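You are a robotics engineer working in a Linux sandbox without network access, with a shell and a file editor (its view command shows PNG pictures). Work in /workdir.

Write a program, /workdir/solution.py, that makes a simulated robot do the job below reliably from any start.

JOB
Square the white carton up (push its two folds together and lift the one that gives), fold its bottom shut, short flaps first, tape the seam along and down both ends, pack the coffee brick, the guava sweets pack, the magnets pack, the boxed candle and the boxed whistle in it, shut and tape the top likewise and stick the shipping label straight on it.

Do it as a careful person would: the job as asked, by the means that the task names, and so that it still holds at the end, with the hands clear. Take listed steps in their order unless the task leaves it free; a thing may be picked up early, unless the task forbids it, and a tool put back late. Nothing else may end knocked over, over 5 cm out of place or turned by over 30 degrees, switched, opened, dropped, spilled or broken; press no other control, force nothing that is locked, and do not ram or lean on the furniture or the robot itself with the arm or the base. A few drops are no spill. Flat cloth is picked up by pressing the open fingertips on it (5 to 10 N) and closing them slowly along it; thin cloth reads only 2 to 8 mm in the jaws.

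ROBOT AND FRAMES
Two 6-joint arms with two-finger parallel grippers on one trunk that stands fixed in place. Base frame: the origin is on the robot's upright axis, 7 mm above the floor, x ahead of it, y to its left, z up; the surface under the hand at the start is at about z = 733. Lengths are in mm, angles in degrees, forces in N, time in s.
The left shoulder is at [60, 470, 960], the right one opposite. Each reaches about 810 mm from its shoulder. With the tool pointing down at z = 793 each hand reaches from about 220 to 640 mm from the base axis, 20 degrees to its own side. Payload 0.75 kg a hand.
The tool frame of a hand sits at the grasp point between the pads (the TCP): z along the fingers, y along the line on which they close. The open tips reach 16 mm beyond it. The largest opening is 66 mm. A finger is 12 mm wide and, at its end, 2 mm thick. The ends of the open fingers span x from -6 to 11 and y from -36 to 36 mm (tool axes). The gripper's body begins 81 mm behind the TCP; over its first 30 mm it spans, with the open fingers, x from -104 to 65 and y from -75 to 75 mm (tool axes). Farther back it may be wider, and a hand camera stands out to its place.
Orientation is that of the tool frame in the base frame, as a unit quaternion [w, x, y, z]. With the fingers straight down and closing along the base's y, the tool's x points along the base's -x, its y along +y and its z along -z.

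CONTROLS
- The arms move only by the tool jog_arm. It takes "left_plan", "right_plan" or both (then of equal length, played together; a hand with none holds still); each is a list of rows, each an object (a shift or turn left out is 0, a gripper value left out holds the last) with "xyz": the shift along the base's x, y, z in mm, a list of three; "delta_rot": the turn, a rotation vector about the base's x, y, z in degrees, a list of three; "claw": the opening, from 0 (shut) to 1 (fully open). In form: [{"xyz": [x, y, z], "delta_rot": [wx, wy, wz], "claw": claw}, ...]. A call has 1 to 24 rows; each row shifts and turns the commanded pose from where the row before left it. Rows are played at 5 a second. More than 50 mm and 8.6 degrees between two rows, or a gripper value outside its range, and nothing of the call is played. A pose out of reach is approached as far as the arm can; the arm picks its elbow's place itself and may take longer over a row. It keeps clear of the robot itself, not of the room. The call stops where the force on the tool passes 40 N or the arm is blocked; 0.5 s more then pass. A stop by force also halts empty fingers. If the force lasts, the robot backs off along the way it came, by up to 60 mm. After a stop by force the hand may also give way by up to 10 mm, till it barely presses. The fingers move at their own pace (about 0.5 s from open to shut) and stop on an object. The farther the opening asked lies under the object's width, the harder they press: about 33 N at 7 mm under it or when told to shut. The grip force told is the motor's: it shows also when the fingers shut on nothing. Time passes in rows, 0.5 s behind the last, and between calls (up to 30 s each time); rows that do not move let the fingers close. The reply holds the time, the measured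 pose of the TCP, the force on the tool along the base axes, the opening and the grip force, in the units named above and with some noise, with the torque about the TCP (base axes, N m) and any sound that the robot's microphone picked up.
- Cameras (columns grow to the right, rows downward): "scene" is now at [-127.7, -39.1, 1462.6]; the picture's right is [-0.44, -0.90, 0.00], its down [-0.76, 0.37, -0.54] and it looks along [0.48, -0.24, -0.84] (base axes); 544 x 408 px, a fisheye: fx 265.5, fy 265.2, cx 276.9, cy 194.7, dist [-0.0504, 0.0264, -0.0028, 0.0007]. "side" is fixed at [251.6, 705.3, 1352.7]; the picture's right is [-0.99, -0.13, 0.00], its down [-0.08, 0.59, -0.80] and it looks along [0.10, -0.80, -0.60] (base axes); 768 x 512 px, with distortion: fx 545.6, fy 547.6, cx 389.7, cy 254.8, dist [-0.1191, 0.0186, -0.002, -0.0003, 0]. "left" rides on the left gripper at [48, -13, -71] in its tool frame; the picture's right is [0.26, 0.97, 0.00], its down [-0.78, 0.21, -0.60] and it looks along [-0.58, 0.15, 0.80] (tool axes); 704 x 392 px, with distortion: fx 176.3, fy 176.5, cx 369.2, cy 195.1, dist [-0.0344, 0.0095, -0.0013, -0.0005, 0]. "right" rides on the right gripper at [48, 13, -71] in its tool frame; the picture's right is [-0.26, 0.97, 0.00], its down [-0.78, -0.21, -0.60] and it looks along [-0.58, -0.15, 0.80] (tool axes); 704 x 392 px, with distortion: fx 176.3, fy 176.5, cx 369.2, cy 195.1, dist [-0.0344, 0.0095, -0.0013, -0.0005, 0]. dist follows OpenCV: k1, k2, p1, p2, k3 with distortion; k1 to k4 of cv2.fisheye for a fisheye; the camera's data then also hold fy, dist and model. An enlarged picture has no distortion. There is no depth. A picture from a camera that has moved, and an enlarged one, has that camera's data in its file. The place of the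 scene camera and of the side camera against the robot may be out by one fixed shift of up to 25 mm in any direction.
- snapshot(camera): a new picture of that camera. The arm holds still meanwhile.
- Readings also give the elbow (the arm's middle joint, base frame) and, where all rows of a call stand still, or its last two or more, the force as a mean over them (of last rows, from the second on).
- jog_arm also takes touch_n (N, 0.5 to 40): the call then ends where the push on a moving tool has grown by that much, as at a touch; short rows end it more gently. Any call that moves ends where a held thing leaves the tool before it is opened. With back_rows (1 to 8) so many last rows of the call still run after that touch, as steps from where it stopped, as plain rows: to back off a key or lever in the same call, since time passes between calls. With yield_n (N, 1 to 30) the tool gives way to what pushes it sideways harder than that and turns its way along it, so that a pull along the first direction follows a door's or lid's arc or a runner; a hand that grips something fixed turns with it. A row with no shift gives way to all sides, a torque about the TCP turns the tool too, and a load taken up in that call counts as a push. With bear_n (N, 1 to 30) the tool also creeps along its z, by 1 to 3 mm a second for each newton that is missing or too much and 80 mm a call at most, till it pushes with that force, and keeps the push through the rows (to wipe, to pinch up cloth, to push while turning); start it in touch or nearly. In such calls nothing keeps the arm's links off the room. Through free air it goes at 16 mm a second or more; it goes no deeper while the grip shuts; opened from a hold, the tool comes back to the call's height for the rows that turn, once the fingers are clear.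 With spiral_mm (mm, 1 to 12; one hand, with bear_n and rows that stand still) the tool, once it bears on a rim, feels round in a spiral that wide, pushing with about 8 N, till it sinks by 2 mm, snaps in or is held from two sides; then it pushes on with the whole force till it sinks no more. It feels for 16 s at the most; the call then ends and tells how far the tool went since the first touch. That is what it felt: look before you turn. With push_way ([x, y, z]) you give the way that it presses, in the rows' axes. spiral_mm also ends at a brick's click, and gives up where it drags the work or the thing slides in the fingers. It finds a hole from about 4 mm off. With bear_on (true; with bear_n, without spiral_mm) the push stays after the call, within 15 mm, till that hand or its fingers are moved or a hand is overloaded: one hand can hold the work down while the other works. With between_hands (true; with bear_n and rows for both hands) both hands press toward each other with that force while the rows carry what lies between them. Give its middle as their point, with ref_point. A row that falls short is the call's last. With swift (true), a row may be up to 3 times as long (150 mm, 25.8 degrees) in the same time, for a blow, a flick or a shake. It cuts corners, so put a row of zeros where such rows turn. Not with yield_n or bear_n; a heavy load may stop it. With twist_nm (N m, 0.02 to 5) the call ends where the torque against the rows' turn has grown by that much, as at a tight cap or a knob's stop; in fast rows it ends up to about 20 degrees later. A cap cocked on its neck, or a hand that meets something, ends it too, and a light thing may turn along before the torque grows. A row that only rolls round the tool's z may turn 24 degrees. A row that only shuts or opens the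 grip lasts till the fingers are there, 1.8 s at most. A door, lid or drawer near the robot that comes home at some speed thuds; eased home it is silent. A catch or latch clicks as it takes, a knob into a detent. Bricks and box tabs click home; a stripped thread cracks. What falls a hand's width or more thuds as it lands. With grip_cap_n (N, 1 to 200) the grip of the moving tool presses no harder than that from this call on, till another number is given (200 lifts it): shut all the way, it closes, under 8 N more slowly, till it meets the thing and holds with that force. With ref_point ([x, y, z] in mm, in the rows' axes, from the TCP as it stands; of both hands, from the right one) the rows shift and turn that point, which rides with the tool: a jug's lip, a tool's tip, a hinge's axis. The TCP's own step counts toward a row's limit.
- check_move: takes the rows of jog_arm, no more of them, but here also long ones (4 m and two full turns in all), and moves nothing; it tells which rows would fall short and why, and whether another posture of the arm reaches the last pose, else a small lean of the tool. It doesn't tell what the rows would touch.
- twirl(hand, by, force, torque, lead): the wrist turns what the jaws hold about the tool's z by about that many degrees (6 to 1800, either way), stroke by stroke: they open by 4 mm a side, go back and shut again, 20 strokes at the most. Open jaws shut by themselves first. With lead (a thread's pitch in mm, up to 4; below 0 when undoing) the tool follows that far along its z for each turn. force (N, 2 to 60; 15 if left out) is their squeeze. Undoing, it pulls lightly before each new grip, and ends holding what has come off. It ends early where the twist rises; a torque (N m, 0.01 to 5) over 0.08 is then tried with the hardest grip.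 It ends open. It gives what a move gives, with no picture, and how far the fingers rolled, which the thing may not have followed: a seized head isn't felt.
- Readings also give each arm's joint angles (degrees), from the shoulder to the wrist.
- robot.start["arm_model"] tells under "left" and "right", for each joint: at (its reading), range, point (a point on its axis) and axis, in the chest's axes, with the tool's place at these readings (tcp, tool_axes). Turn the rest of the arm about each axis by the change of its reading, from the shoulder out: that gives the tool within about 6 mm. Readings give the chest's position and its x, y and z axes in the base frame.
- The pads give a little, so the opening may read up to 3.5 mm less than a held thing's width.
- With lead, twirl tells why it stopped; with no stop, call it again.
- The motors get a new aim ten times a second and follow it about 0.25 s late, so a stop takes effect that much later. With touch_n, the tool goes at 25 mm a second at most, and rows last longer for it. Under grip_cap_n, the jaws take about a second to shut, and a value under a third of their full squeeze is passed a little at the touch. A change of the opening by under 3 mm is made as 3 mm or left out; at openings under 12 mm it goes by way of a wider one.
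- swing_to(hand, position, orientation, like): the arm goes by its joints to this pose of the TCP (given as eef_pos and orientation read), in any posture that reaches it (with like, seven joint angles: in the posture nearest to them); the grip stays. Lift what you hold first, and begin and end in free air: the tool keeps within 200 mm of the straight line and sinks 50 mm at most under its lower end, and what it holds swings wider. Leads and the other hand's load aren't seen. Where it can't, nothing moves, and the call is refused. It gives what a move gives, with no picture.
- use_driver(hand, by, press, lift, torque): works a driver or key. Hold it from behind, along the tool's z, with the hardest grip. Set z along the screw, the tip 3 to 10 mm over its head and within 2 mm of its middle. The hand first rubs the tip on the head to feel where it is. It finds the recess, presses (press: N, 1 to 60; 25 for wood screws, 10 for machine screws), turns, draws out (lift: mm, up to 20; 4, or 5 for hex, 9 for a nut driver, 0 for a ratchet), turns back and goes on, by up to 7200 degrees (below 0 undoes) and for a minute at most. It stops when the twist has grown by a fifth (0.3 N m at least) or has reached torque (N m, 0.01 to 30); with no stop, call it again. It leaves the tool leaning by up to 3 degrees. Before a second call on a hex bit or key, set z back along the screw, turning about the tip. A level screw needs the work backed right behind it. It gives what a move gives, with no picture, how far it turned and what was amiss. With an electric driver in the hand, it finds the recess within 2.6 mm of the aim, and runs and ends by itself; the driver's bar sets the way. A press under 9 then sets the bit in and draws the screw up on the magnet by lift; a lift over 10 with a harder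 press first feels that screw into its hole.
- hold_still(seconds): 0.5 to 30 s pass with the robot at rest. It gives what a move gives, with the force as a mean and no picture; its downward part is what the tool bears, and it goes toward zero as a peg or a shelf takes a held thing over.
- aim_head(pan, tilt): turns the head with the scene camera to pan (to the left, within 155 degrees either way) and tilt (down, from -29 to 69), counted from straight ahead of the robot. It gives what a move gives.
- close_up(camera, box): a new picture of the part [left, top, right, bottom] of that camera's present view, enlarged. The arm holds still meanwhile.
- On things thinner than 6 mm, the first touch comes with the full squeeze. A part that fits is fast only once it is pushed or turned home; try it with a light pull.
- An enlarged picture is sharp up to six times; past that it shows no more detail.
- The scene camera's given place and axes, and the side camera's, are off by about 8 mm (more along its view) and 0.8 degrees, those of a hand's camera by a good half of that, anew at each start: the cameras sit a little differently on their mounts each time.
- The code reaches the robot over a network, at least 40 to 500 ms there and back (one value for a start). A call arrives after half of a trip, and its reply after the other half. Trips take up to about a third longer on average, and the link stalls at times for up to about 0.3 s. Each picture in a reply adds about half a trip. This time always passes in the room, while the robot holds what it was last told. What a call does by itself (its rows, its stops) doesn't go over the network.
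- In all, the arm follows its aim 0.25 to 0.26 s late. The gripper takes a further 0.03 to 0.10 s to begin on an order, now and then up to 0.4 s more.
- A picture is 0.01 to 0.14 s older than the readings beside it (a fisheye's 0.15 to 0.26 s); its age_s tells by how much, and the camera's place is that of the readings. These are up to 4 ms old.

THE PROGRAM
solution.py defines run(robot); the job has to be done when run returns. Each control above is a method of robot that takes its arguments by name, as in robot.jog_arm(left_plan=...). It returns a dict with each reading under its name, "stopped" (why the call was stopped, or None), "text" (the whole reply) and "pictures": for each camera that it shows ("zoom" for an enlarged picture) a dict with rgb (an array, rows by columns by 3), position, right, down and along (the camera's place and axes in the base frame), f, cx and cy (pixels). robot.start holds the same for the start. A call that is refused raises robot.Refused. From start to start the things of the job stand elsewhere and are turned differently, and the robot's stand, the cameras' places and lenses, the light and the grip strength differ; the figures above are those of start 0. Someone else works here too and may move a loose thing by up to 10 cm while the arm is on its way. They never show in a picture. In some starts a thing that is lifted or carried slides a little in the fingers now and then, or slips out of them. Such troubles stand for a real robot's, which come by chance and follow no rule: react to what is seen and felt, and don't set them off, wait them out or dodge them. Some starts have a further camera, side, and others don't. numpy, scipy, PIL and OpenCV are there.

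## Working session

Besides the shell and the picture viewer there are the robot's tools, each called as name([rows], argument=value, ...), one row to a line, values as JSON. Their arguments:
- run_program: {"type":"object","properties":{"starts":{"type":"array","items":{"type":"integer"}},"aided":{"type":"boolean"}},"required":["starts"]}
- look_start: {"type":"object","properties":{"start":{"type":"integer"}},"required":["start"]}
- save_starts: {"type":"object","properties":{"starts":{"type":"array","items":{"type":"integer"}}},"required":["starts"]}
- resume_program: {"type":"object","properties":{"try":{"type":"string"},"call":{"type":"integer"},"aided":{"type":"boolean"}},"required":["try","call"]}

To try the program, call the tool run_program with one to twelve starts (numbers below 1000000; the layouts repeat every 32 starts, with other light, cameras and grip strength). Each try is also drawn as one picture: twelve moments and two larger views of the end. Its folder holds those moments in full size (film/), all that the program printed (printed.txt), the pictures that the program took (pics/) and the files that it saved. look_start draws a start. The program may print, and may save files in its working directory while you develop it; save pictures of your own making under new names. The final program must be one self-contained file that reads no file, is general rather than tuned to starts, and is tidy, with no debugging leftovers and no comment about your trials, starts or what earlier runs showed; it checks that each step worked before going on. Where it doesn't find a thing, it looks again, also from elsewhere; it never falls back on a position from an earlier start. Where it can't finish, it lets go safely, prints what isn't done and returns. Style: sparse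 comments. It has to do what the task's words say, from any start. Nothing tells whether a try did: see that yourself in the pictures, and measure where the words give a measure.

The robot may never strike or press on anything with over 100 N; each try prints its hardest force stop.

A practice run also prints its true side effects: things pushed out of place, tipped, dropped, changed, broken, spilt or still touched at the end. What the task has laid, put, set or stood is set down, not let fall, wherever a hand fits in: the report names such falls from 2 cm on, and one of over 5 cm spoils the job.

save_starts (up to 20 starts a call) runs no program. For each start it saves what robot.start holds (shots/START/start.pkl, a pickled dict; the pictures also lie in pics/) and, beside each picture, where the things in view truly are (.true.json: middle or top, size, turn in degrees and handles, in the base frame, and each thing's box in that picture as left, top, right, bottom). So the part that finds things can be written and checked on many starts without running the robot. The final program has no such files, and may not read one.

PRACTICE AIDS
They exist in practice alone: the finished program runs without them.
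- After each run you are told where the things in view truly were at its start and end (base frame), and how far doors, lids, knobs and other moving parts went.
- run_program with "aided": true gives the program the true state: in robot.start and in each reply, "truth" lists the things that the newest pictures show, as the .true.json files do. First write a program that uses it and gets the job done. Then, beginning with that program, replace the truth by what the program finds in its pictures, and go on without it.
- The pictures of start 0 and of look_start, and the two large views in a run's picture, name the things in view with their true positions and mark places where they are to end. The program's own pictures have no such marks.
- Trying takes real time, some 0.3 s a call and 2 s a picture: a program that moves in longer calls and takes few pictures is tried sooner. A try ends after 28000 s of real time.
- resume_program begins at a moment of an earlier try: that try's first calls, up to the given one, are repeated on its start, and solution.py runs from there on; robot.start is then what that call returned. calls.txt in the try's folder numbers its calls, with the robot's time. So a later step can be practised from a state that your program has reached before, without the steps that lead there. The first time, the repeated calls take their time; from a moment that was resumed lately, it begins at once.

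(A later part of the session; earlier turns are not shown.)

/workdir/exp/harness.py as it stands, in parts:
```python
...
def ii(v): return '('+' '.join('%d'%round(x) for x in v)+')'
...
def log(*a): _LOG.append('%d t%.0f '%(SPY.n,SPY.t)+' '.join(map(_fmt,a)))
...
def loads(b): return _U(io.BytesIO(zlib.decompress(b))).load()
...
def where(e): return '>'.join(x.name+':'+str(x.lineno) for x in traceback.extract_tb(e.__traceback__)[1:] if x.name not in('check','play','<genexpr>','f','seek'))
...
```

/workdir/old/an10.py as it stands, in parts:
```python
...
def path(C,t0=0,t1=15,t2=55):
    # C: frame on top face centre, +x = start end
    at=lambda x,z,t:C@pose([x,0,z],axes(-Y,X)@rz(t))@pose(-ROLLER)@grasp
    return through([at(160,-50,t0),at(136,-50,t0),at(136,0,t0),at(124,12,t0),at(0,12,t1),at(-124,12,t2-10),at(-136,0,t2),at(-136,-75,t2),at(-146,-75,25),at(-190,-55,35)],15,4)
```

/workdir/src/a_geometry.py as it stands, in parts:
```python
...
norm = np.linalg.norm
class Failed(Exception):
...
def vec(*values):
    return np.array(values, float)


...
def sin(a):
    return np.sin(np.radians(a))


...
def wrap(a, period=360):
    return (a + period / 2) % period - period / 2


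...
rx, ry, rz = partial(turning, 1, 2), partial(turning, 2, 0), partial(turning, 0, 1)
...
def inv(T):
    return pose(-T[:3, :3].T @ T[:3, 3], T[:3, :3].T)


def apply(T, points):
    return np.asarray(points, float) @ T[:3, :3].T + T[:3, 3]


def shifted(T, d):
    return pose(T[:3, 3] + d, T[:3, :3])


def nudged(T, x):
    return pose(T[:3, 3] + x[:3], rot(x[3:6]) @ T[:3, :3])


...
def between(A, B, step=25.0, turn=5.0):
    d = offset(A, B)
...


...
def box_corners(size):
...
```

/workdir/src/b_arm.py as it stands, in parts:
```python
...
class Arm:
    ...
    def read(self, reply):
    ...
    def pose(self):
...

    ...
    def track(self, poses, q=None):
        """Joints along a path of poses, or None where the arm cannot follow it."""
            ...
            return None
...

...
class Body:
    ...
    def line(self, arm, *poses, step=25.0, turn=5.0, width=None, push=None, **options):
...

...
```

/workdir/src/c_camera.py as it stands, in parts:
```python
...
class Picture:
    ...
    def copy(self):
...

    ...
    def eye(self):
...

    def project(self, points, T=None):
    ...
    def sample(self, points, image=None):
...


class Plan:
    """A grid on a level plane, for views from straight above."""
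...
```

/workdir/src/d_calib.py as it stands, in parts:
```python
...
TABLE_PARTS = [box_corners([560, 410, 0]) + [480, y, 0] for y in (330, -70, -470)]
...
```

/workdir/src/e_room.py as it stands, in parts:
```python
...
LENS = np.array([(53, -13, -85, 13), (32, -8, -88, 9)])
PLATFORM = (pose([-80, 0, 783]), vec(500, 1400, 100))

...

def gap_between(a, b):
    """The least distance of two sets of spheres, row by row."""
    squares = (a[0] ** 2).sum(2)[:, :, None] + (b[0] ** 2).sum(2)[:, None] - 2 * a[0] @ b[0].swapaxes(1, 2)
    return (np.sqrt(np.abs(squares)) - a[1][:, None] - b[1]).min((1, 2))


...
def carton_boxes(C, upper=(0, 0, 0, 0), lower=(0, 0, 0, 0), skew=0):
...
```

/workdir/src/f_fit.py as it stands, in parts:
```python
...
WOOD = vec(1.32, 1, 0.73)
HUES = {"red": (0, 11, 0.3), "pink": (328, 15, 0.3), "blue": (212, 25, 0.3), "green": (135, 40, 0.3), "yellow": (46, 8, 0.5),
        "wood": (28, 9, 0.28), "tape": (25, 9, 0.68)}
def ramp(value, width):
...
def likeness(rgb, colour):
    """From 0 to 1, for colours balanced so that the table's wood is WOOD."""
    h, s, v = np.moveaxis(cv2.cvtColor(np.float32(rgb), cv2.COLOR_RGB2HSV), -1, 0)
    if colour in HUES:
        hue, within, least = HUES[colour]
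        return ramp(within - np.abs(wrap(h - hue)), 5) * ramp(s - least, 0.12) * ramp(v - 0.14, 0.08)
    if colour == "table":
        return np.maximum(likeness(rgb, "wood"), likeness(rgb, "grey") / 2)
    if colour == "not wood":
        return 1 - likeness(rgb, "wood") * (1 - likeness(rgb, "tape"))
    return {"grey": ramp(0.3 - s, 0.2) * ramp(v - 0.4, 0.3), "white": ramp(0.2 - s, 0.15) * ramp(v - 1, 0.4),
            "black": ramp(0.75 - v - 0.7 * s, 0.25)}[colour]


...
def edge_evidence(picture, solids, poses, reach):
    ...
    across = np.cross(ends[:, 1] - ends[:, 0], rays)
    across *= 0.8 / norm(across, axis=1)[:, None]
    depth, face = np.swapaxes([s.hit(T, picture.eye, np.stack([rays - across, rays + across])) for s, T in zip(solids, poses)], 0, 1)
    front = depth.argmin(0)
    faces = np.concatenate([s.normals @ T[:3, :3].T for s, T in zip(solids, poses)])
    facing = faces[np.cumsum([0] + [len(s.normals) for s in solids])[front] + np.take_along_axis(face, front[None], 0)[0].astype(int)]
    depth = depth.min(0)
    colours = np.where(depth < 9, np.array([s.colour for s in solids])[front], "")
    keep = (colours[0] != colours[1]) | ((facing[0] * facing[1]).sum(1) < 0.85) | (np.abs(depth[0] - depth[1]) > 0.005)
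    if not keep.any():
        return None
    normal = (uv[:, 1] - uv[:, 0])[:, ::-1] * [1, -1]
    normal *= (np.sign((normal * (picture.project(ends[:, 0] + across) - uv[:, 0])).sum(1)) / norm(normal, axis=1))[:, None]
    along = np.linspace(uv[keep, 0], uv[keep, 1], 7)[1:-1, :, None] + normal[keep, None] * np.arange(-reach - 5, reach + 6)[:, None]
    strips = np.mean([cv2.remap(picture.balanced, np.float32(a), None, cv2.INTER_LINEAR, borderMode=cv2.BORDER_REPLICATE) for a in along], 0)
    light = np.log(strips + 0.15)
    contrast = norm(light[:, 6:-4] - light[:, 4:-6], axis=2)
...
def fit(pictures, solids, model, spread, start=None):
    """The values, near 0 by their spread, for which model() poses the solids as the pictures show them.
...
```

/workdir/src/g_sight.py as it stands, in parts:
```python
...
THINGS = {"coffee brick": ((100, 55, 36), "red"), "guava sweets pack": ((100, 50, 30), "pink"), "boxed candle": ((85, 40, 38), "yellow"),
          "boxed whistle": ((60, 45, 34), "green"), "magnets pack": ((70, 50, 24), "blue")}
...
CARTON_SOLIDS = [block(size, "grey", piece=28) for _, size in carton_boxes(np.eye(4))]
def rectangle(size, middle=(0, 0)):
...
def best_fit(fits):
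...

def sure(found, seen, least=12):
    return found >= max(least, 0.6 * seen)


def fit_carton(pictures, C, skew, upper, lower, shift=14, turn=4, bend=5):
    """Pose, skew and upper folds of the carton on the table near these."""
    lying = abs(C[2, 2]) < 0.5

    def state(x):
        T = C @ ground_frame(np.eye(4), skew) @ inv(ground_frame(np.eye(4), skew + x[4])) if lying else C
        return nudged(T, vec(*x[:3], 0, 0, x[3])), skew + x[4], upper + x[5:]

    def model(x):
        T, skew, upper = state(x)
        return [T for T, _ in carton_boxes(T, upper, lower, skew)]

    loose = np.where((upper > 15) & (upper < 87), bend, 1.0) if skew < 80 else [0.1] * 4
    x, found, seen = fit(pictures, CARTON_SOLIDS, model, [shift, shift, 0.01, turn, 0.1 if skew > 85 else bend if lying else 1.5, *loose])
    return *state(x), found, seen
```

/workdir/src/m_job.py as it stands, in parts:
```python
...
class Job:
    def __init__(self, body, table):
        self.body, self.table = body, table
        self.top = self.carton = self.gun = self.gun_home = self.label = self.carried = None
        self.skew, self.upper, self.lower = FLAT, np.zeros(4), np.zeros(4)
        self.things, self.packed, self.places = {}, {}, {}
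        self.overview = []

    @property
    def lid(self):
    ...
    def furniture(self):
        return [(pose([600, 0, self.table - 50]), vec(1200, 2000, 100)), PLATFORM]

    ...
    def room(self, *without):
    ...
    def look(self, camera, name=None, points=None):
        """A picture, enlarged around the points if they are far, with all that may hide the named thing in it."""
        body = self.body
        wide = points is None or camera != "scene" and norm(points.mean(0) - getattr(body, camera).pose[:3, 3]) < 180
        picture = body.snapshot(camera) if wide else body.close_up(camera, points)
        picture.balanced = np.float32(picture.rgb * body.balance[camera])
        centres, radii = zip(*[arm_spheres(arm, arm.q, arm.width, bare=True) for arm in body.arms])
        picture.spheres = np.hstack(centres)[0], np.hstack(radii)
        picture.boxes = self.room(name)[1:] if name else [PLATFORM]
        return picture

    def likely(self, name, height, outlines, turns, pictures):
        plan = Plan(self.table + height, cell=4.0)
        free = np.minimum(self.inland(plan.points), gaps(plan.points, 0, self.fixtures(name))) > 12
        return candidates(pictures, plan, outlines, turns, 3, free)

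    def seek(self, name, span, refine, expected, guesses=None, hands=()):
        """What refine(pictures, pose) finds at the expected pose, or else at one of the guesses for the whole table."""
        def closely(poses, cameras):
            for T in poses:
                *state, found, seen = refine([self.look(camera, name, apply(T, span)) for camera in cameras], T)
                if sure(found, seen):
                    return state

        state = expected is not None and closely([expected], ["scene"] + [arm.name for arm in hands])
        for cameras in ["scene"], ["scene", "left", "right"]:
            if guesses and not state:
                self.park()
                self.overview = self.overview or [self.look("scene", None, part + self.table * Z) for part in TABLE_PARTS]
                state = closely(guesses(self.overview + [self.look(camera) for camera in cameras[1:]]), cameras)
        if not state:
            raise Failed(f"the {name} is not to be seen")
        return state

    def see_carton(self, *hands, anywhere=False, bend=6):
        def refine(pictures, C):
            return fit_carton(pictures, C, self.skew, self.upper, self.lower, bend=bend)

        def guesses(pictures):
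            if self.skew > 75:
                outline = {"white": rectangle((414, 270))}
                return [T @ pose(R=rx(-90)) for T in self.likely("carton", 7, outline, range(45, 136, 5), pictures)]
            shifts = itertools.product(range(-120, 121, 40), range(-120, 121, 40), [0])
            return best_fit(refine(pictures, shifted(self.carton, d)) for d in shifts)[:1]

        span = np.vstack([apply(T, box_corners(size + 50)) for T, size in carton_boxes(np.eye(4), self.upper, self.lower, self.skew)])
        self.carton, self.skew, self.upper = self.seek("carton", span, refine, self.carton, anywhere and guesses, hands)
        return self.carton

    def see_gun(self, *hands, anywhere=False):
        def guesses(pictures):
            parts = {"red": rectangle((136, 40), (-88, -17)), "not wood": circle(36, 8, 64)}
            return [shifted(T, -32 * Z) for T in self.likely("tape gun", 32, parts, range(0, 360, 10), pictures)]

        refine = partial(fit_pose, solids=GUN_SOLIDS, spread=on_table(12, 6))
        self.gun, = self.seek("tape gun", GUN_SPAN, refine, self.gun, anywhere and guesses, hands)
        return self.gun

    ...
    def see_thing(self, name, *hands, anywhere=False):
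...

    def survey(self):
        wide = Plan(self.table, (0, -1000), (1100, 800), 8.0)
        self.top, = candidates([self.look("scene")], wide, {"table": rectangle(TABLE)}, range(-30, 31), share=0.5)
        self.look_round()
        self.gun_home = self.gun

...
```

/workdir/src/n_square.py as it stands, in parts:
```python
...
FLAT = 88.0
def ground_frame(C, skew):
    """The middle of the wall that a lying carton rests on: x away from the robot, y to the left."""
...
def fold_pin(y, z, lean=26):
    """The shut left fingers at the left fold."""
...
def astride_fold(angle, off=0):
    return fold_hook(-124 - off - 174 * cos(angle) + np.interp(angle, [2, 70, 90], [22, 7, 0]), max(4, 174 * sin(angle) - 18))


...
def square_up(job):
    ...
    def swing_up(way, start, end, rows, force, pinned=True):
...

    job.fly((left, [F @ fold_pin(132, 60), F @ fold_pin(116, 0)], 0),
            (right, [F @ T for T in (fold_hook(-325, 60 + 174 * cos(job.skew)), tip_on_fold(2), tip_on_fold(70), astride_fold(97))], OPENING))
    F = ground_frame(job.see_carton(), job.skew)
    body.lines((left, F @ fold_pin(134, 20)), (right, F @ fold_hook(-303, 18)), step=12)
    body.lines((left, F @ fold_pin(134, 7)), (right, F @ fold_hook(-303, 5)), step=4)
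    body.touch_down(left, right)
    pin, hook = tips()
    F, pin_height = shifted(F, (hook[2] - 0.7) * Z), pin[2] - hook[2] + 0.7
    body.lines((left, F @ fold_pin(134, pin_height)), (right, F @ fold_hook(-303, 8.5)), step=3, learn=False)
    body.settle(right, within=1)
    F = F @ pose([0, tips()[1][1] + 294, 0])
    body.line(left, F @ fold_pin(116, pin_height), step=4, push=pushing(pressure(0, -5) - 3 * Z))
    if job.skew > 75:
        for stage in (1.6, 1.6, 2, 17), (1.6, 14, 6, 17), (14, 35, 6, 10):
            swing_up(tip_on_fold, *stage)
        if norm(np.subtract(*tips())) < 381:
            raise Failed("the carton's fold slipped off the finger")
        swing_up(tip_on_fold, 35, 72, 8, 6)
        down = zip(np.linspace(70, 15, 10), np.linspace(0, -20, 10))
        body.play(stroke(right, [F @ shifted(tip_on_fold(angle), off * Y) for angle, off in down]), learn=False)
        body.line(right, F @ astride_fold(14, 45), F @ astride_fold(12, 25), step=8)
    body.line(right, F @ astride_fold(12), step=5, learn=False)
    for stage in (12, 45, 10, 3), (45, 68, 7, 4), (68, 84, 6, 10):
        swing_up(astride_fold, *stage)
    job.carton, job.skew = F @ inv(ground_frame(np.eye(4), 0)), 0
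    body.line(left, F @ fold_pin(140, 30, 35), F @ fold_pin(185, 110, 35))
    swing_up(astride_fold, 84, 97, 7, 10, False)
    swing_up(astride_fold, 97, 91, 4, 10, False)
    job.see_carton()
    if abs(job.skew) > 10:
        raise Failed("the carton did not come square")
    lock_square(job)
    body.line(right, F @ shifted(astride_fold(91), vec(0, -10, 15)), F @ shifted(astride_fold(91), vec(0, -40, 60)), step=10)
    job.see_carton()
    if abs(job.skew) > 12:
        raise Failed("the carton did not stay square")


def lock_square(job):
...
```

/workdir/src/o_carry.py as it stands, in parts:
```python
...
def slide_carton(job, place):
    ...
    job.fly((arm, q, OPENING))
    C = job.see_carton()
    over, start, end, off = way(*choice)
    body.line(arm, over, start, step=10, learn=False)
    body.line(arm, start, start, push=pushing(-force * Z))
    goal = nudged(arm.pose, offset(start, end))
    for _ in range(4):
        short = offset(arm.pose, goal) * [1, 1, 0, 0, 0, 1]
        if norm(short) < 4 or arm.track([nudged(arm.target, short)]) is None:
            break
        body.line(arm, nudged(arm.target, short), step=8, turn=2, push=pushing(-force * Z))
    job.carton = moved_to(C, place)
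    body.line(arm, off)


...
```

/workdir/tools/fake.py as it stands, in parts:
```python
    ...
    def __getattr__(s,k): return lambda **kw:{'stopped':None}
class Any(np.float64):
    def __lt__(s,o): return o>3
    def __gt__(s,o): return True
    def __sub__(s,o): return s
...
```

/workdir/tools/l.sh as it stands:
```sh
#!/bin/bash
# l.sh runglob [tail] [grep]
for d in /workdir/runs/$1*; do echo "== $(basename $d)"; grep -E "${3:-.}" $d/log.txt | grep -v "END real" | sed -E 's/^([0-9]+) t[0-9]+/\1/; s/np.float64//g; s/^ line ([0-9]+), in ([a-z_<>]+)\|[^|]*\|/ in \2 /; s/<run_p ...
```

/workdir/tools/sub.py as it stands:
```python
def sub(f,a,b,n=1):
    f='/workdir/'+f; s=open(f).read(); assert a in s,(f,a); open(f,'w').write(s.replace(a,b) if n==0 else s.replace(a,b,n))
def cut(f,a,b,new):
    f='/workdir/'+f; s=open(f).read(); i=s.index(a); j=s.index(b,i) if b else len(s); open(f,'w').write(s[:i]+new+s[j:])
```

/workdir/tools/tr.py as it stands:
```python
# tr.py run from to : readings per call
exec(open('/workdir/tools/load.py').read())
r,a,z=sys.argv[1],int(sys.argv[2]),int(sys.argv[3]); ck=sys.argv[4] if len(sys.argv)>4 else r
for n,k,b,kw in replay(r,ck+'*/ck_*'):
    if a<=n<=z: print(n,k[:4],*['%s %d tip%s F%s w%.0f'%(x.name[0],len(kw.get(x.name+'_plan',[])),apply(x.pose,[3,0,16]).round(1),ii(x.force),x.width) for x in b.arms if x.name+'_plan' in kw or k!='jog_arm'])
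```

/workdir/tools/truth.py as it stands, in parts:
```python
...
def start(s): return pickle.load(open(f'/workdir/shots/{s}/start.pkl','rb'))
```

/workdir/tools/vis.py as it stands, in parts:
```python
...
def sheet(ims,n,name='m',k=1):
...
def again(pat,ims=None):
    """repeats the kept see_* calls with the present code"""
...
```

```bash
cd /workdir && W=200 tools/l.sh 086_start3 32 | grep -v "see_thing\|see_label\|see_gun"; W=200 tools/l.sh 086_start29 22
```

```text
== 086_start3
64 plan left []
65 CHECKPOINT room real 124
65 plan slide right (0, 315, -10) 13.76
68 see_carton 100/120 at (396 -33 116) err (-2 -1 1 1) skew 88 (0 0 0 0) W2 B[0? 0? 0 0] T[0 0? 0 0]
72 see_carton 33/92! FAILED
72 TROUBLE the carton is not to be seen open_carton:2069>bring:1546>see_carton:1211
81 see_carton 37/111! 106/130 at (396 -32 116) err (-2 -1 1 0) skew 88 (0 0 0 0) W2? B[0? 0? 0? 0?] T[0? 0? 0? 0?]
88 plan slide right (0, 315, -10) 13.77
90 see_carton 99/120 at (396 -33 116) err (-2 -1 1 1) skew 88 (0 0 0 0) W2 B[0? 0? 0 0] T[0 0? 0 0]
94 see_carton 33/93! FAILED
94 TROUBLE the carton is not to be seen open_carton:2069>bring:1546>see_carton:1211
103 see_carton 30/105! 107/131 at (396 -32 116) err (-2 -1 1 0) skew 88 (0 0 0 0) W2? B[0? 0? 0? 0?] T[0? 0? 0? 0?]
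111 plan slide right (0, 315, -10) 13.77
113 see_carton 101/123 at (396 -33 116) err (-2 -1 1 0) skew 88 (0 0 0 0) W2 B[0? 0? 0 0] T[0 0? 0 0]
117 see_carton 35/94! FAILED
117 TROUBLE the carton is not to be seen open_carton:2069>bring:1546>see_carton:1211
117 GAVE UP Failed('the carton is not to be seen') main:2301>attempt:2121>open_carton:2069>bring:1546>see_carton:1211
== 086_start29
62 see_carton 94/104 at (409 0 69) err (0 -22 0 4) skew 88 (0 0 0 0) W2 B[0 0? 0 0] T[0? 0? 0 0]
67 see_carton 93/97 at (405 -5 69) err (-2 -28 0 4) skew 88 (0 0 0 0) W2 B[0? 0? 0 0] T[0 0? 0 0]
67 plan slide left (0, 225, -10) 14.96
69 see_carton 94/105 at (408 2 69) err (1 -22 0 4) skew 88 (0 0 0 0) W2 B[0? 0? 0 0] T[0? 0 0 0]
74 see_carton 89/92 at (405 -5 69) err (-1 -28 0 4) skew 88 (0 0 0 0) W2 B[0? 0? 0 0] T[0 0? 0 0]
76 see_carton 111/113 at (405 -5 69) err (-1 -28 0 4) skew 88 (0 0 0 0) W2 B[0 0 0? 0?] T[0 0 0 0?]
88 sq 1.60 W2 tips [117.2 3.7] [-293.3 9.2] d 411 F (8 18 10) (-11 -22 -2)
89 sq 14 W14 tips [117.3 3.7] [-289.1 42.6] d 408 F (13 17 8) (-11 -23 -1)
90 sq 35 W39 tips [117.8 3.6] [-257.5 109.1] d 390 F (0 10 8) (-4 -12 2)
91 sq 72 W75 tips [118.5 4.8] [-171.2 169. ] d 333 F (0 2 4) (-6 -8 -1)
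95 sq 45 W46 tips [122. 5.8] [-233.3 105.7] d 369 F (-2 4 -1) (-2 -2 -3)
96 sq 68 W68 tips [122.1 4.8] [-181.8 141.9] d 333 F (0 2 6) (-6 -8 0)
97 sq 84 W82 tips [124. 4.9] [-143.1 153.8] d 306 F (1 4 6) (-7 -13 5)
99 sq 97 W85 tips [185.2 110.1] [-106.5 152.9] d 295 F (0 0 -3) (-7 -9 8)
100 sq 91 W79 tips [185.2 110.1] [-123.7 150.5] d 312 F (-1 0 -3) (5 5 5)
101 see_carton 155/167 at (438 76 69) err (-7 -25 2 4) skew 12 (0 0 0 0) W79 B[0 0 0? 0?] T[0 0 0? 0]
101 TROUBLE the carton did not come square open_carton:2070>square_up:1384
117 see_carton 39/147! 43/134! 60/251! FAILED
117 TROUBLE the carton is not to be seen recover:2113>look_round:1287>see_carton:1211
125 see_carton 39/146! 51/138! 67/232! FAILED
125 TROUBLE the carton is not to be seen recover:2113>look_round:1287>see_carton:1211
125 GAVE UP Failed('the carton is not to be seen') main:2301>attempt:2120>recover:2113>look_round:1287>see_carton:1211
```

```bash
cd /workdir && W=120 tools/l.sh 086_start29 100 | head -16 | tail -14; python3 tools/tr.py 086_start3 66 72;  python3 tools/tr.py 086_start29 58 66; ls runs/086_start20/o_* | head -20 | xargs -n1 basename | tr '\n' ' '; python3 tools/mont.py 3 500 runs/086_start20/o_0040_0.jpg runs/086_start20/o_0055_0.jpg runs/086_start4/o_0180_0.jpg runs/086_start4/o_0106_0.jpg runs/086_start3/o_0072_0.jpg runs/086_start29/o_0101_0.jpg
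```

```text
37 see_carton 107/119 at (409 0 69) err (1 2 -4 0) skew 88 (0 0 0 0) W2? B[0? 0? 0? 0?] T[0? 0? 0? 0?]
38 see_label 68/68 (-0 -1 -3; -0.5)
39 see_gun 155/167 (-0 0 -4; 0.3)
40 see_thing 40/51 coffee br (81 147 -4; -0.4) (55 36)
48 see_thing 0/0! 0/34! 0/29! 19/20 guava swe (2 1 -4; 0.1) (50 30)
49 see_thing 47/48 boxed can (1 -0 -4; -0.4) (40 38)
50 see_thing 36/36 boxed whi (0 -0 -4; 1.0) (45 34)
51 see_thing 39/39 magnets p (1 -0 -4; 0.3) (50 24)
51 gauge [ 1.9 50.4 -3.6] -3.67 worst 112.99
51 plan {'squaring': (408, 0, 74), 'work': (365, -160, 105.14285714285714), 'packing': (375, 39.0, 97)}
52 CHECKPOINT survey real 97
52 plan left []
53 CHECKPOINT room real 99
53 plan slide left (0, 225, -10) 13.65
66 jog_ l 12 tip[ 296.6  490.2 1086.9] F(0 -1 -3) w66
67 jog_ r 22 tip[394.5 -30.2 807.5] F(-5 -7 1) w66
69 jog_ r 7 tip[394.1 -31.6 763.5] F(0 1 5) w66
70 jog_ r 3 tip[394.2 -31.6 763. ] F(5 8 18) w66
71 jog_ r 10 tip[381.9  -2.3 804.8] F(-6 -8 1) w66
58 jog_ l 4 tip[407.8   0.7 761.5] F(5 -5 15) w66
59 jog_ l 4 tip[407.6   1.  797. ] F(1 0 -3) w66
61 jog_ l 3 tip[407.9   1.2 798.6] F(0 0 0) w66
63 jog_ l 7 tip[411.   -2.1 764.5] F(1 -1 2) w66
64 jog_ l 3 tip[410.2  -1.1 761.5] F(8 -10 16) w66
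65 jog_ l 4 tip[409.4   1.9 761.6] F(5 -5 12) w66
66 jog_ l 4 tip[409.2  -0.  804.1] F(0 0 -4) w66
o_0037_0.jpg o_0038_0.jpg o_0039_0.jpg o_0040_0.jpg o_0041_0.jpg o_0055_0.jpg o_0055_1.jpg o_0055_10.jpg o_0055_11.jpg o_0055_2.jpg o_0055_3.jpg o_0055_4.jpg o_0055_5.jpg o_0055_6.jpg o_0055_7.jpg o_0055_8.jpg o_0055_9.jpg 
```

View /workdir/view/m.png

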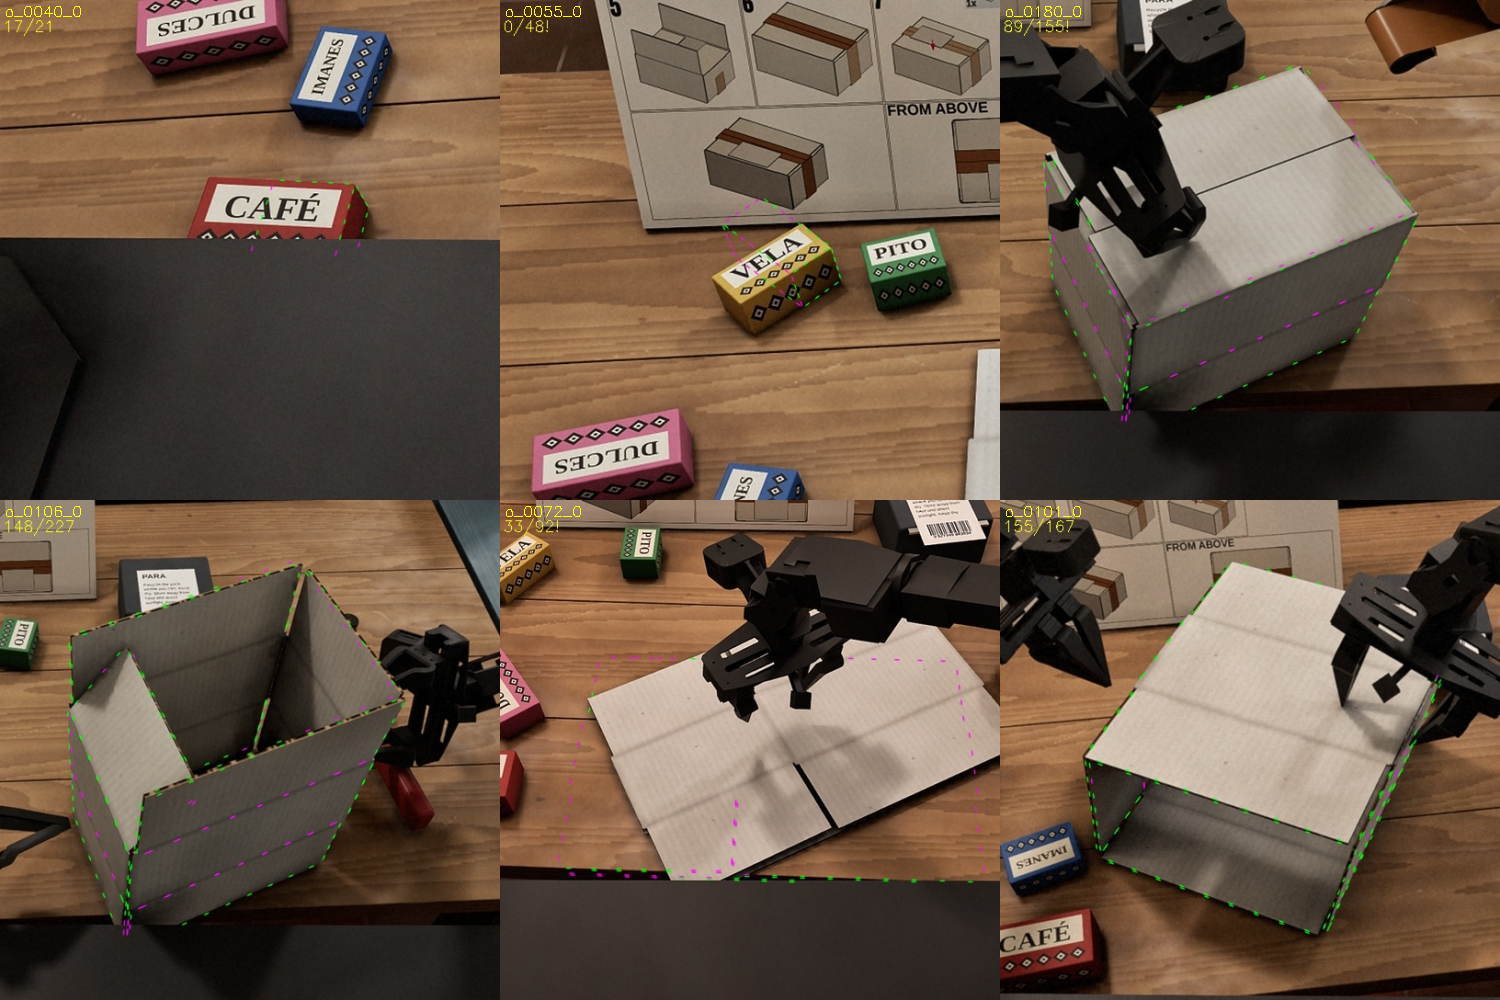

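```bash
cd /workdir && ls shots | tr '\n' ' '; cat > /tmp/c.py <<'EOF'
exec(open('/workdir/tools/vis.py').read())
def stats(p,T,size):
    uv=p.project(apply(T,box_corners(size*.9))); m=cv2.fillConvexPoly(np.zeros(p.rgb.shape[:2],np.uint8),cv2.convexHull(np.int32(uv)),1)>0
    h,s,v=np.moveaxis(cv2.cvtColor(p.balanced,cv2.COLOR_RGB2HSV)[m],-1,0)
    c=s*v; k=c>np.percentile(c,55); return np.percentile(wrap(h[k]-100)+100,[10,50,90]),np.median(s[k]),np.median(v[k])
for f in sorted(glob.glob('/workdir/runs/08[3-6]*/kp_00[345]*see_thing.pkl')):
    class S: n=t=0
    SPY=S(); (before,looks),T=loads(open(f,'rb').read()); job,m,a,k=loads(before)
    if not k or a[0] not in T or a[0][:7] not in('coffee ','guava s','boxed c'): continue
    c,p=looks[-1] if looks[-1][0]=='scene' else looks[0]; p.balanced=np.float32(p.rgb*job.body.balance[c]); t=T[a[0]]
    try: print(f[14:25],a[0][:7],*stats(p,pose(t['centre'],rz(t['yaw'])),vec(*THINGS[a[0]][0])),ii(WOOD/job.body.balance[c]))
    except Exception as e: print(e)
EOF
python3 /tmp/c.py | sort -k2,2 | sed 's/\(\.[0-9][0-9]\)[0-9]*/\1/g'
```

```text
0 1 10 11 12 13 14 15 16 17 18 19 2 20 21 22 23 24 25 26 27 28 29 3 30 31 4 5 6 7 8 9 jobs.pkl index -1 is out of bounds for axis 0 with size 0
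084_start11 boxed c [33.99 36.54 42.28] 0.61 1.25 (142 108 80)
084_start22 boxed c [30.67 37.74 44.67] 0.56 1.23 (137 101 70)
084_start3/ boxed c [34.2  39.43 44.41] 0.57 1.50 (153 104 69)
084_start7/ boxed c [29.9  41.32 43.94] 0.56 1.56 (120 87 58)
085_start0/ boxed c [30.25 34.61 44.41] 0.73 0.96 (137 99 67)
085_start3/ boxed c [34.17 39.29 44.41] 0.57 1.49 (153 104 69)
085_start4/ boxed c [32.43 36.15 45.3 ] 0.69 1.07 (140 101 69)
086_start20 boxed c [31.3  37.13 44.91] 0.69 1.09 (147 109 76)
086_start29 boxed c [31.37 40.81 43.57] 0.56 1.59 (154 109 73)
086_start3/ boxed c [34.13 39.43 44.34] 0.57 1.48 (153 104 69)
086_start4/ boxed c [32.47 36.37 45.32] 0.69 1.08 (140 101 69)
083_start2/ coffee  [1.48 2.72 4.65] 0.67 1.26 (157 111 75)
083_start6/ coffee  [0.   1.91 4.37] 0.64 1.33 (140 100 66)
084_start11 coffee  [0.13 1.81 4.44] 0.64 1.25 (142 108 80)
084_start22 coffee  [0.71 2.68 6.18] 0.62 1.34 (137 101 70)
084_start3/ coffee  [1.24 2.48 6.74] 0.63 1.34 (153 104 69)
084_start7/ coffee  [0.81 2.05 3.58] 0.82 0.71 (120 87 58)
085_start0/ coffee  [0.   2.15 5.37] 0.62 1.29 (137 99 67)
085_start3/ coffee  [1.27 2.49 6.98] 0.63 1.35 (153 104 69)
085_start4/ coffee  [1.17 2.9  7.84] 0.63 1.32 (140 101 69)
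086_start20 coffee  [ 1.15  7.26 46.11] 0.28 1.28 (147 109 76)
086_start29 coffee  [0.45 2.66 6.81] 0.61 1.34 (154 109 73)
086_start3/ coffee  [1.27 2.47 6.51] 0.63 1.34 (153 104 69)
086_start4/ coffee  [1.23 2.92 7.63] 0.63 1.35 (140 101 69)
083_start6/ guava s [-25.66 -19.47  -6.58] 0.36 1.48 (140 100 66)
084_start11 guava s [-23.85 -21.15  -7.83] 0.43 1.62 (142 108 80)
084_start22 guava s [-23.87 -20.34  -9.13] 0.43 1.66 (137 101 70)
084_start3/ guava s [-26.12 -24.39 -11.58] 0.41 1.77 (153 104 69)
084_start7/ guava s [-24.87 -20.2   -7.78] 0.45 1.48 (120 87 58)
085_start0/ guava s [-25.65 -22.16  -5.88] 0.43 1.57 (137 99 67)
085_start3/ guava s [-26.04 -24.38 -11.78] 0.41 1.77 (153 104 69)
085_start4/ guava s [-23.08 -19.68 -12.94] 0.44 1.60 (140 101 69)
086_start20 guava s [-24.34 -20.79  -9.18] 0.43 1.59 (147 109 76)
086_start29 guava s [-24.27 -21.27  -6.64] 0.43 1.67 (154 109 73)
086_start3/ guava s [-26.01 -24.39 -12.15] 0.42 1.77 (153 104 69)
086_start4/ guava s [-23.13 -20.13 -13.  ] 0.43 1.63 (140 101 69)
```

```bash
cd /workdir && cat > /tmp/p.py <<'EOF'
import sys; sys.path.insert(0,'/workdir/tools')
from sub import *
sub('src/f_fit.py','''HUES = {"red": (0, 11, 0.3), "pink": (328, 15, 0.3), "blue": (212, 25, 0.3), "green": (135, 40, 0.3), "yellow": (46, 8, 0.5),''',
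'''HUES = {"red": (3.5, 8, 0.4), "pink": (335, 19, 0.28), "blue": (212, 25, 0.3), "green": (135, 40, 0.3), "yellow": (52, 14, 0.42),''')
sub('src/f_fit.py','''        return ramp(within - np.abs(wrap(h - hue)), 5)''','''        h = h + 30 * (s - 0.55) * (colour == "yellow")  # in shade only its saturation tells yellow from wood
        return ramp(within - np.abs(wrap(h - hue)), 5)''')
sub('src/f_fit.py','''    keep = (colours[0] != colours[1]) | ((facing[0] * facing[1]).sum(1) < 0.85) | (np.abs(depth[0] - depth[1]) > 0.005)''',
'''    step = ((depth[0, :, None] * (rays - across) - depth[1, :, None] * (rays + across)) * facing[0]).sum(1)
    keep = (colours[0] != colours[1]) | ((facing[0] * facing[1]).sum(1) < 0.85) | (np.abs(step) > 2.5)''')
sub('src/g_sight.py','''def sure(found, seen, least=12):''','''def sure(found, seen, least):''')
sub('src/m_job.py','def closely(poses, cameras):','def closely(poses, cameras, least):')
sub('src/m_job.py','if sure(found, seen):','if sure(found, seen, least):')
sub('src/m_job.py','[arm.name for arm in hands])','[arm.name for arm in hands], 14)')
sub('src/m_job.py','cameras[1:]]), cameras)','cameras[1:]]), cameras, 27)')
cut('src/m_job.py','    def see_carton','    def see_gun','''    def see_carton(self, *hands, anywhere=False):
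        def refine(pictures, C):
            return fit_carton(pictures, C, self.skew, self.upper, self.lower)

        def guesses(pictures):
            if self.carton is None:
                outline = {"white": rectangle((414, 270))}
                return [T @ pose(R=rx(-90)) for T in self.likely("carton", 7, outline, range(45, 136, 5), pictures)]
            C, self.skew, self.upper = search_carton(pictures, self.carton, self.skew, self.upper, self.lower)
            return [C]

        shapes = carton_boxes(np.eye(4), self.upper, self.lower, self.skew) + anywhere * carton_boxes(np.eye(4), skew=50)
        span = np.vstack([apply(T, box_corners(size + 50)) for T, size in shapes])
        self.carton, self.skew, self.upper = self.seek("carton", span, refine, self.carton, anywhere and guesses, hands)
        return self.carton

''')
cut('src/g_sight.py','def fit_carton',None,'''def lying(C):
    return abs(C[2, 2]) < 0.5


def skewed(C, skew, to):
    return C @ ground_frame(np.eye(4), skew) @ inv(ground_frame(np.eye(4), to)) if lying(C) else C


def fit_carton(pictures, C, skew, upper, lower, shift=14, turn=4, bend=6):
    """Pose, skew and upper folds of the carton on the table near these."""
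    def state(x):
        return nudged(skewed(C, skew, skew + x[3]), vec(*x[:2], 0, 0, 0, x[2])), skew + x[3], upper + x[4:]

    def model(x):
        T, skew, upper = state(x)
        return [T for T, _ in carton_boxes(T, upper, lower, skew)]

    loose = np.where((upper > 15) & (upper < 87), bend, 1.0) if skew < 80 else [0.1] * 4
    x, found, seen = fit(pictures, CARTON_SOLIDS, model, [shift, shift, turn, 0.1 if skew > 85 else bend if lying(C) else 1.5, *loose])
    return *state(x), found, seen


def search_carton(pictures, C, skew, upper, lower):
    """As fit_carton, for a carton that has been pushed about, has sunk together, or whose flaps have sprung."""
    skews = (FLAT, 60, 30, 4) if lying(C) and upper[1] < 30 else [skew]
    shifts = itertools.product(range(-100, 101, 50), range(-100, 101, 50), [0])
    best = best_fit(fit_carton(pictures, shifted(skewed(C, skew, to), d), to, upper * (to < 45), lower, 25, 10, 10)
                    for d in shifts for to in skews)
    for k in (1, 3, 0, 2) if best[1] < 45 else ():
        best = best_fit(fit_carton(pictures, *best[:2], np.where(np.arange(4) == k, fold, best[2]), lower, bend=12) for fold in (0, 45, 89))
    return best[:3]
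''')
sub('src/o_carry.py','arm.track([nudged(arm.target, short)]) is None','arm.track(between(arm.target, nudged(arm.target, short))) is None')
cut('src/n_square.py','    for stage in (12, 45, 10, 3)','    lock_square(job)','''    for stage in (12, 45, 10, 3), (45, 68, 7, 4), (68, 85, 6, 12):
        swing_up(astride_fold, *stage)
    body.line(left, F @ fold_pin(140, 30, 35), F @ fold_pin(185, 110, 35))
    job.skew = 5
    for force in (16, 20, 24):
        swing_up(astride_fold, 90 - job.skew, 96, 7, force, False)
        swing_up(astride_fold, 96, 91, 4, force, False)
        job.carton, job.skew = F @ inv(ground_frame(np.eye(4), 0)), 0
        F = ground_frame(job.see_carton(), job.skew)
        if abs(job.skew) < 5:
            break
    else:
        raise Failed("the carton did not come square")
''')
sub('src/n_square.py','174 * sin(angle) - 18))','174 * sin(angle) - 19))')
sub('src/n_square.py','''    F, pin_height = shifted(F, (hook[2] - 0.7) * Z), pin[2] - hook[2] + 0.7
''','''    F, pin_height = shifted(F, (hook[2] - 0.7) * Z), pin[2] - hook[2] + 0.7
    log("touch", pin[2], hook[2])
''')
sub('src/m_job.py','''        self.carton, self.skew, self.upper = self.seek("carton"''','''        if self.carton is not None:
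            self.carton = shifted(self.carton, (self.table - lowest(carton_boxes(self.carton, self.upper * 0, self.lower, self.skew))) * Z)
        self.carton, self.skew, self.upper = self.seek("carton"''')
sub('src/e_room.py','def gap_between','''def lowest(boxes):
    return min(apply(T, box_corners(size))[:, 2].min() for T, size in boxes)


def gap_between''')
EOF
python3 /tmp/p.py; cat > /tmp/c.py <<'EOF'
exec(open('/workdir/tools/vis.py').read())
again('086_start4/kp_0[01][08]?_see_carton.pkl'); t=time.time(); again('086_start29/kp_0117*'); print(time.time()-t); again('086_start2?/kp_00[45]?_see_thing.pkl')
EOF
python3 /tmp/c.py | cut -c1-130
```

```text
086_4 0088_see_carton 130/135 at (420 96 83) err (1 -2 -1 0) skew 5 (39 -1 3 -2) W84 B[40 0 - 0] T[- 0 - 0]
086_4 0106_see_carton 144/166 at (326 -112 115) err (-1 -1 1 1) skew 7 (39 -2 2 -1) W84 B[40 0 - -] T[0 0 - -]
086_4 0108_see_carton 140/166 at (327 -111 115) err (0 -1 1 1) skew 7 (39 -3 2 0) W84 B[40 0 - -] T[0 0 - -]
086_4 0180_see_carton 84/113 at (325 -106 115) err (0 0 1 0) skew 4 (90 90 90 90) W88 B[90 90 90 90] T[0 - - -]
086_29 0117_see_carton 40/145! 110/110 at (434 58 68) err (-63 -142 86 -56) skew 64 (1 0 1 0) W90? B[0 - - -] T[- - - -]
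9.478742837905884
086_20 0040_see_thing 20/38! no more pictures
086_20 0041_see_thing 51/51 guava swe (4 -1 -2; 0.1) (50 30)
086_20 0055_see_thing 48/48 boxed can (3 -3 -2; 0.7) (40 38)
086_29 0040_see_thing 0/39! no more pictures
086_29 0048_see_thing 13/26! 0/35! 0/20! 19/19! no more pictures
086_29 0049_see_thing 48/48 boxed can (1 -1 -4; -0.8) (40 38)
086_29 0050_see_thing 36/36 boxed whi (0 -0 -4; 1.0) (45 34)
086_29 0051_see_thing 39/39 magnets p (1 -0 -4; 0.3) (50 24)
```

```bash
cd /workdir && cat > /tmp/p.py <<'EOF'
import sys; sys.path.insert(0,'/workdir/tools')
from sub import *
sub('src/m_job.py','picture.boxes = self.room(name)[1:] if name else [PLATFORM]','picture.boxes = [(PLATFORM[0], PLATFORM[1] + 12)] + (self.room(name)[2:] if name else [])')
EOF
python3 /tmp/p.py; cat > /tmp/c.py <<'EOF'
exec(open('/workdir/tools/vis.py').read())
ims=[]; again('086_start2?/kp_0040_see_thing.pkl',ims); sheet(ims,2,k=.6)
EOF
python3 /tmp/c.py | cut -c1-130
```

```text
086_20 0040_see_thing 20/38! no more pictures
086_29 0040_see_thing 0/39! no more pictures
```

View /workdir/view/m.png

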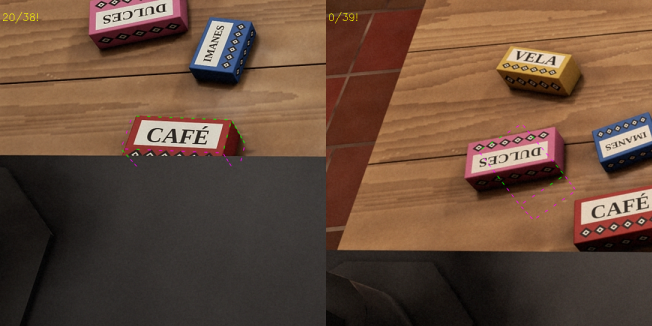

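```bash
cd /workdir && cat > /tmp/c.py <<'EOF'
exec(open('/workdir/tools/vis.py').read())
class S: n=t=0
SPY=S()
def edge(p,y,z):
    xs=np.arange(130,230,.5); P=np.stack(np.broadcast_arrays(xs[None],y+np.arange(-20,20)[:,None]*1.,z+0.),-1); v=np.median(p.sample(P)[...,0],0).astype(float); return xs[np.argmax(v[4:]-v[:-4])+2]
for f in sorted(glob.glob('/workdir/runs/08[4-6]*/kp_0037_see_carton.pkl')):
    (before,looks),T=loads(open(f,'rb').read()); print(f[14:25],[edge(p,y,833) for (c,p),y in zip(looks,(330,-70,-400))])
for f in ('086_start20/kp_0055_see_thing.pkl','086_start29/kp_0048_see_thing.pkl'):
    (before,looks),T=loads(open('/workdir/runs/'+f,'rb').read())
    for c,p in looks:
        if c!='scene' and p.dist is not None: print(c,ii(p.eye),[edge(p,y*(1 if c=='left' else -1),833) for y in(330,400)])
EOF
python3 /tmp/c.py | sed 's/np.float64//g'; grep -h gauge runs/08[56]*/log.txt
```

```text
084_start0/ [(185.5), (186.5), (188.0)]
084_start11 [(181.5), (193.5), (182.5)]
084_start22 [(172.5), (184.5), (184.0)]
085_start3/ [(190.0), (173.5), (170.0)]
086_start20 [(180.5), (205.0), (176.0)]
086_start29 [(176.5), (196.0), (175.5)]
086_start3/ [(190.5), (173.5), (170.5)]
left (254 468 1174) [(131.0), (210.0)]
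right (248 -476 1169) [(214.5), (211.0)]
left (249 470 1181) [(227.0), (202.0)]
right (250 -478 1170) [(224.0), (202.5)]
43 t65 gauge [5.2 1.5 3.6] 0.19 worst 4.30
44 t66 gauge [-6.1  0.3 -1.1] -0.20 worst 0.68
43 t66 gauge [ 1.2  0.2 -0.3] -0.12 worst 1.22
51 t66 gauge [ 1.9 50.4 -3.6] -3.67 worst 112.99
44 t65 gauge [-3.6  8.4 -1.2] -0.81 worst 15.11
43 t66 gauge [ 1.4 -0.1 -1. ] -0.10 worst 0.61
```

```bash
cd /workdir && cat > /tmp/c.py <<'EOF'
exec(open('/workdir/tools/vis.py').read())
def edge(p,y,z):
    xs=np.arange(130,230,.5); P=np.stack(np.broadcast_arrays(xs[None],y+np.arange(-20,20)[:,None]*1.,z+0.),-1); v=np.median(p.sample(P).astype(float),0); d=norm(v-v[10],axis=1); return xs[np.argmax(d>max(12,.4*d.max()))]
for z in(820,833,850):
  for c in('scene','side'):
    E=np.array([[edge(Picture(start(s)['pictures'][c]),y,z) for y in(-200,0,200)] for s in range(32) if c in start(s)['pictures']]); print(z,c,len(E),np.percentile(E,[20,50,80]))
class S: n=t=0
SPY=S()
for f in sorted(glob.glob('/workdir/runs/08[4-6]*/kp_0037_see_carton.pkl')):
    (before,looks),T=loads(open(f,'rb').read()); print(f[14:25],[float(edge(p,y,833)) for (c,p),y in zip(looks,(200,-200,-400))],ii(looks[0][1].eye))
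EOF
python3 /tmp/c.py
```

```text
820 scene 32 [178.   194.25 209.  ]
820 side 32 [176.  190.5 208.5]
833 scene 32 [171.   189.25 203.  ]
833 side 32 [175.5 188.  206. ]
850 scene 32 [165.5 183.5 195.5]
850 side 32 [169.5 182.5 205. ]
084_start0/ [220.5, 187.0, 188.0] (-96 -1 1443)
084_start11 [219.5, 183.0, 182.5] (-121 1 1455)
084_start22 [176.0, 138.5, 186.5] (-129 -27 1454)
085_start3/ [173.5, 171.0, 170.0] (-107 6 1456)
086_start20 [180.0, 177.0, 176.0] (-109 13 1463)
086_start29 [178.0, 213.5, 176.0] (-101 -6 1457)
086_start3/ [173.5, 171.0, 170.5] (-106 6 1456)
```

```bash
cd /workdir && cat > /tmp/p.py <<'EOF'
import sys; sys.path.insert(0,'/workdir/tools')
from sub import *
sub('src/e_room.py','PLATFORM = (pose([-80, 0, 783]), vec(500, 1400, 100))','PLATFORM = (pose([-70, 0, 803]), vec(500, 1400, 60))')
sub('src/m_job.py','[(PLATFORM[0], PLATFORM[1] + 12)] + (self.room(name)[2:] if name else [])','[(self.platform[0], self.platform[1] + 4)] + (self.room(name)[2:] if name else [])')
sub('src/m_job.py',', PLATFORM]',', self.platform]')
sub('src/m_job.py','        self.overview = []\n\n','        self.platform, self.overview = PLATFORM, []\n\n')
sub('src/r_tape.py','[PLATFORM]','[job.platform]',0)
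sub('src/s_pack.py','[PLATFORM]','[job.platform]',0)
sub('src/m_job.py','''                self.overview = self.overview or [self.look("scene", None, part + self.table * Z) for part in TABLE_PARTS]
                state = closely(guesses(self.overview +''','''                state = closely(guesses(self.whole_table() +''')
sub('src/m_job.py','    def likely(','''    def whole_table(self):
        self.overview = self.overview or [self.look("scene", None, part + self.table * Z) for part in TABLE_PARTS]
        return self.overview

    def likely(''')
sub('src/m_job.py','    def survey(self):\n','''    def see_platform(self):
        """The arms' platform ends where its even grey gives way to the table."""
        T, size = PLATFORM
        across = np.arange(-20, 21)
        points = apply(T, size / 2 * [1, 0, 1]) + across[:, None, None] * X + np.arange(-300, 301, 4)[:, None] * Y
        changes = sum(np.abs(np.diff(np.float32(p.sample(points)), axis=0)).sum((1, 2)) for p in self.whole_table())
        self.platform = shifted(T, across[changes.argmax()] * X), size
        log("platform", across[changes.argmax()])

    def survey(self):
        self.see_platform()
''')
EOF
python3 /tmp/p.py; STOP=5 python3 tools/dryall.py 2 12 13 6 19 -v | grep -E "^[0-9]+:|gap -" | cut -c1-150
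```

```text
2: 214c room+5 tape1-32
207 t0 easiest right (0, -12) -32.30 (-16 -26 138 158 -64 -8) gap -27 at 4/6 box(500 1400 60) sph45
12: 177c room+2 room 16s tape1-46 ['coffee brick', 'boxed candle']
170 t0 easiest right (0, -12) -45.74 (-35 -26 137 164 -54 -43) gap -35 at 5/6 box(500 1400 60) sph45
13: 187c room+3 tape1-16
180 t0 easiest right (0, 12) -15.54 (0 -23 136 -158 -70 -13) gap -12 at 5/6 box(500 1400 60) sph45
6: 220c room+5
19: 146c
```

```bash
cd /workdir && cat > /tmp/c.py <<'EOF'
exec(open('/workdir/tools/vis.py').read())
ims=[]
for s in (2,12,23,28):
    p=Picture(start(s)['pictures']['scene']); pl=Plan(745,(100,-720),(880,620),2.2); ims.append(p.sample(pl.points)[::-1,::-1,::-1].copy())
    for x in range(200,900,100): cv2.putText(ims[-1],'-%d'%x,(0,int((880-x)/2.2)+4),0,.4,(255,255,0))
    for y in range(-600,601,200): cv2.putText(ims[-1],'|%d'%y,(int((620-y)/2.2),350),0,.4,(255,255,0))
for s in (2,12): ims.append(np.array(start(s)['pictures']['right']['rgb'],np.uint8)[:354,50:659,::-1])
sheet(ims,2)
EOF
python3 /tmp/c.py
```

```text
(no output)
```

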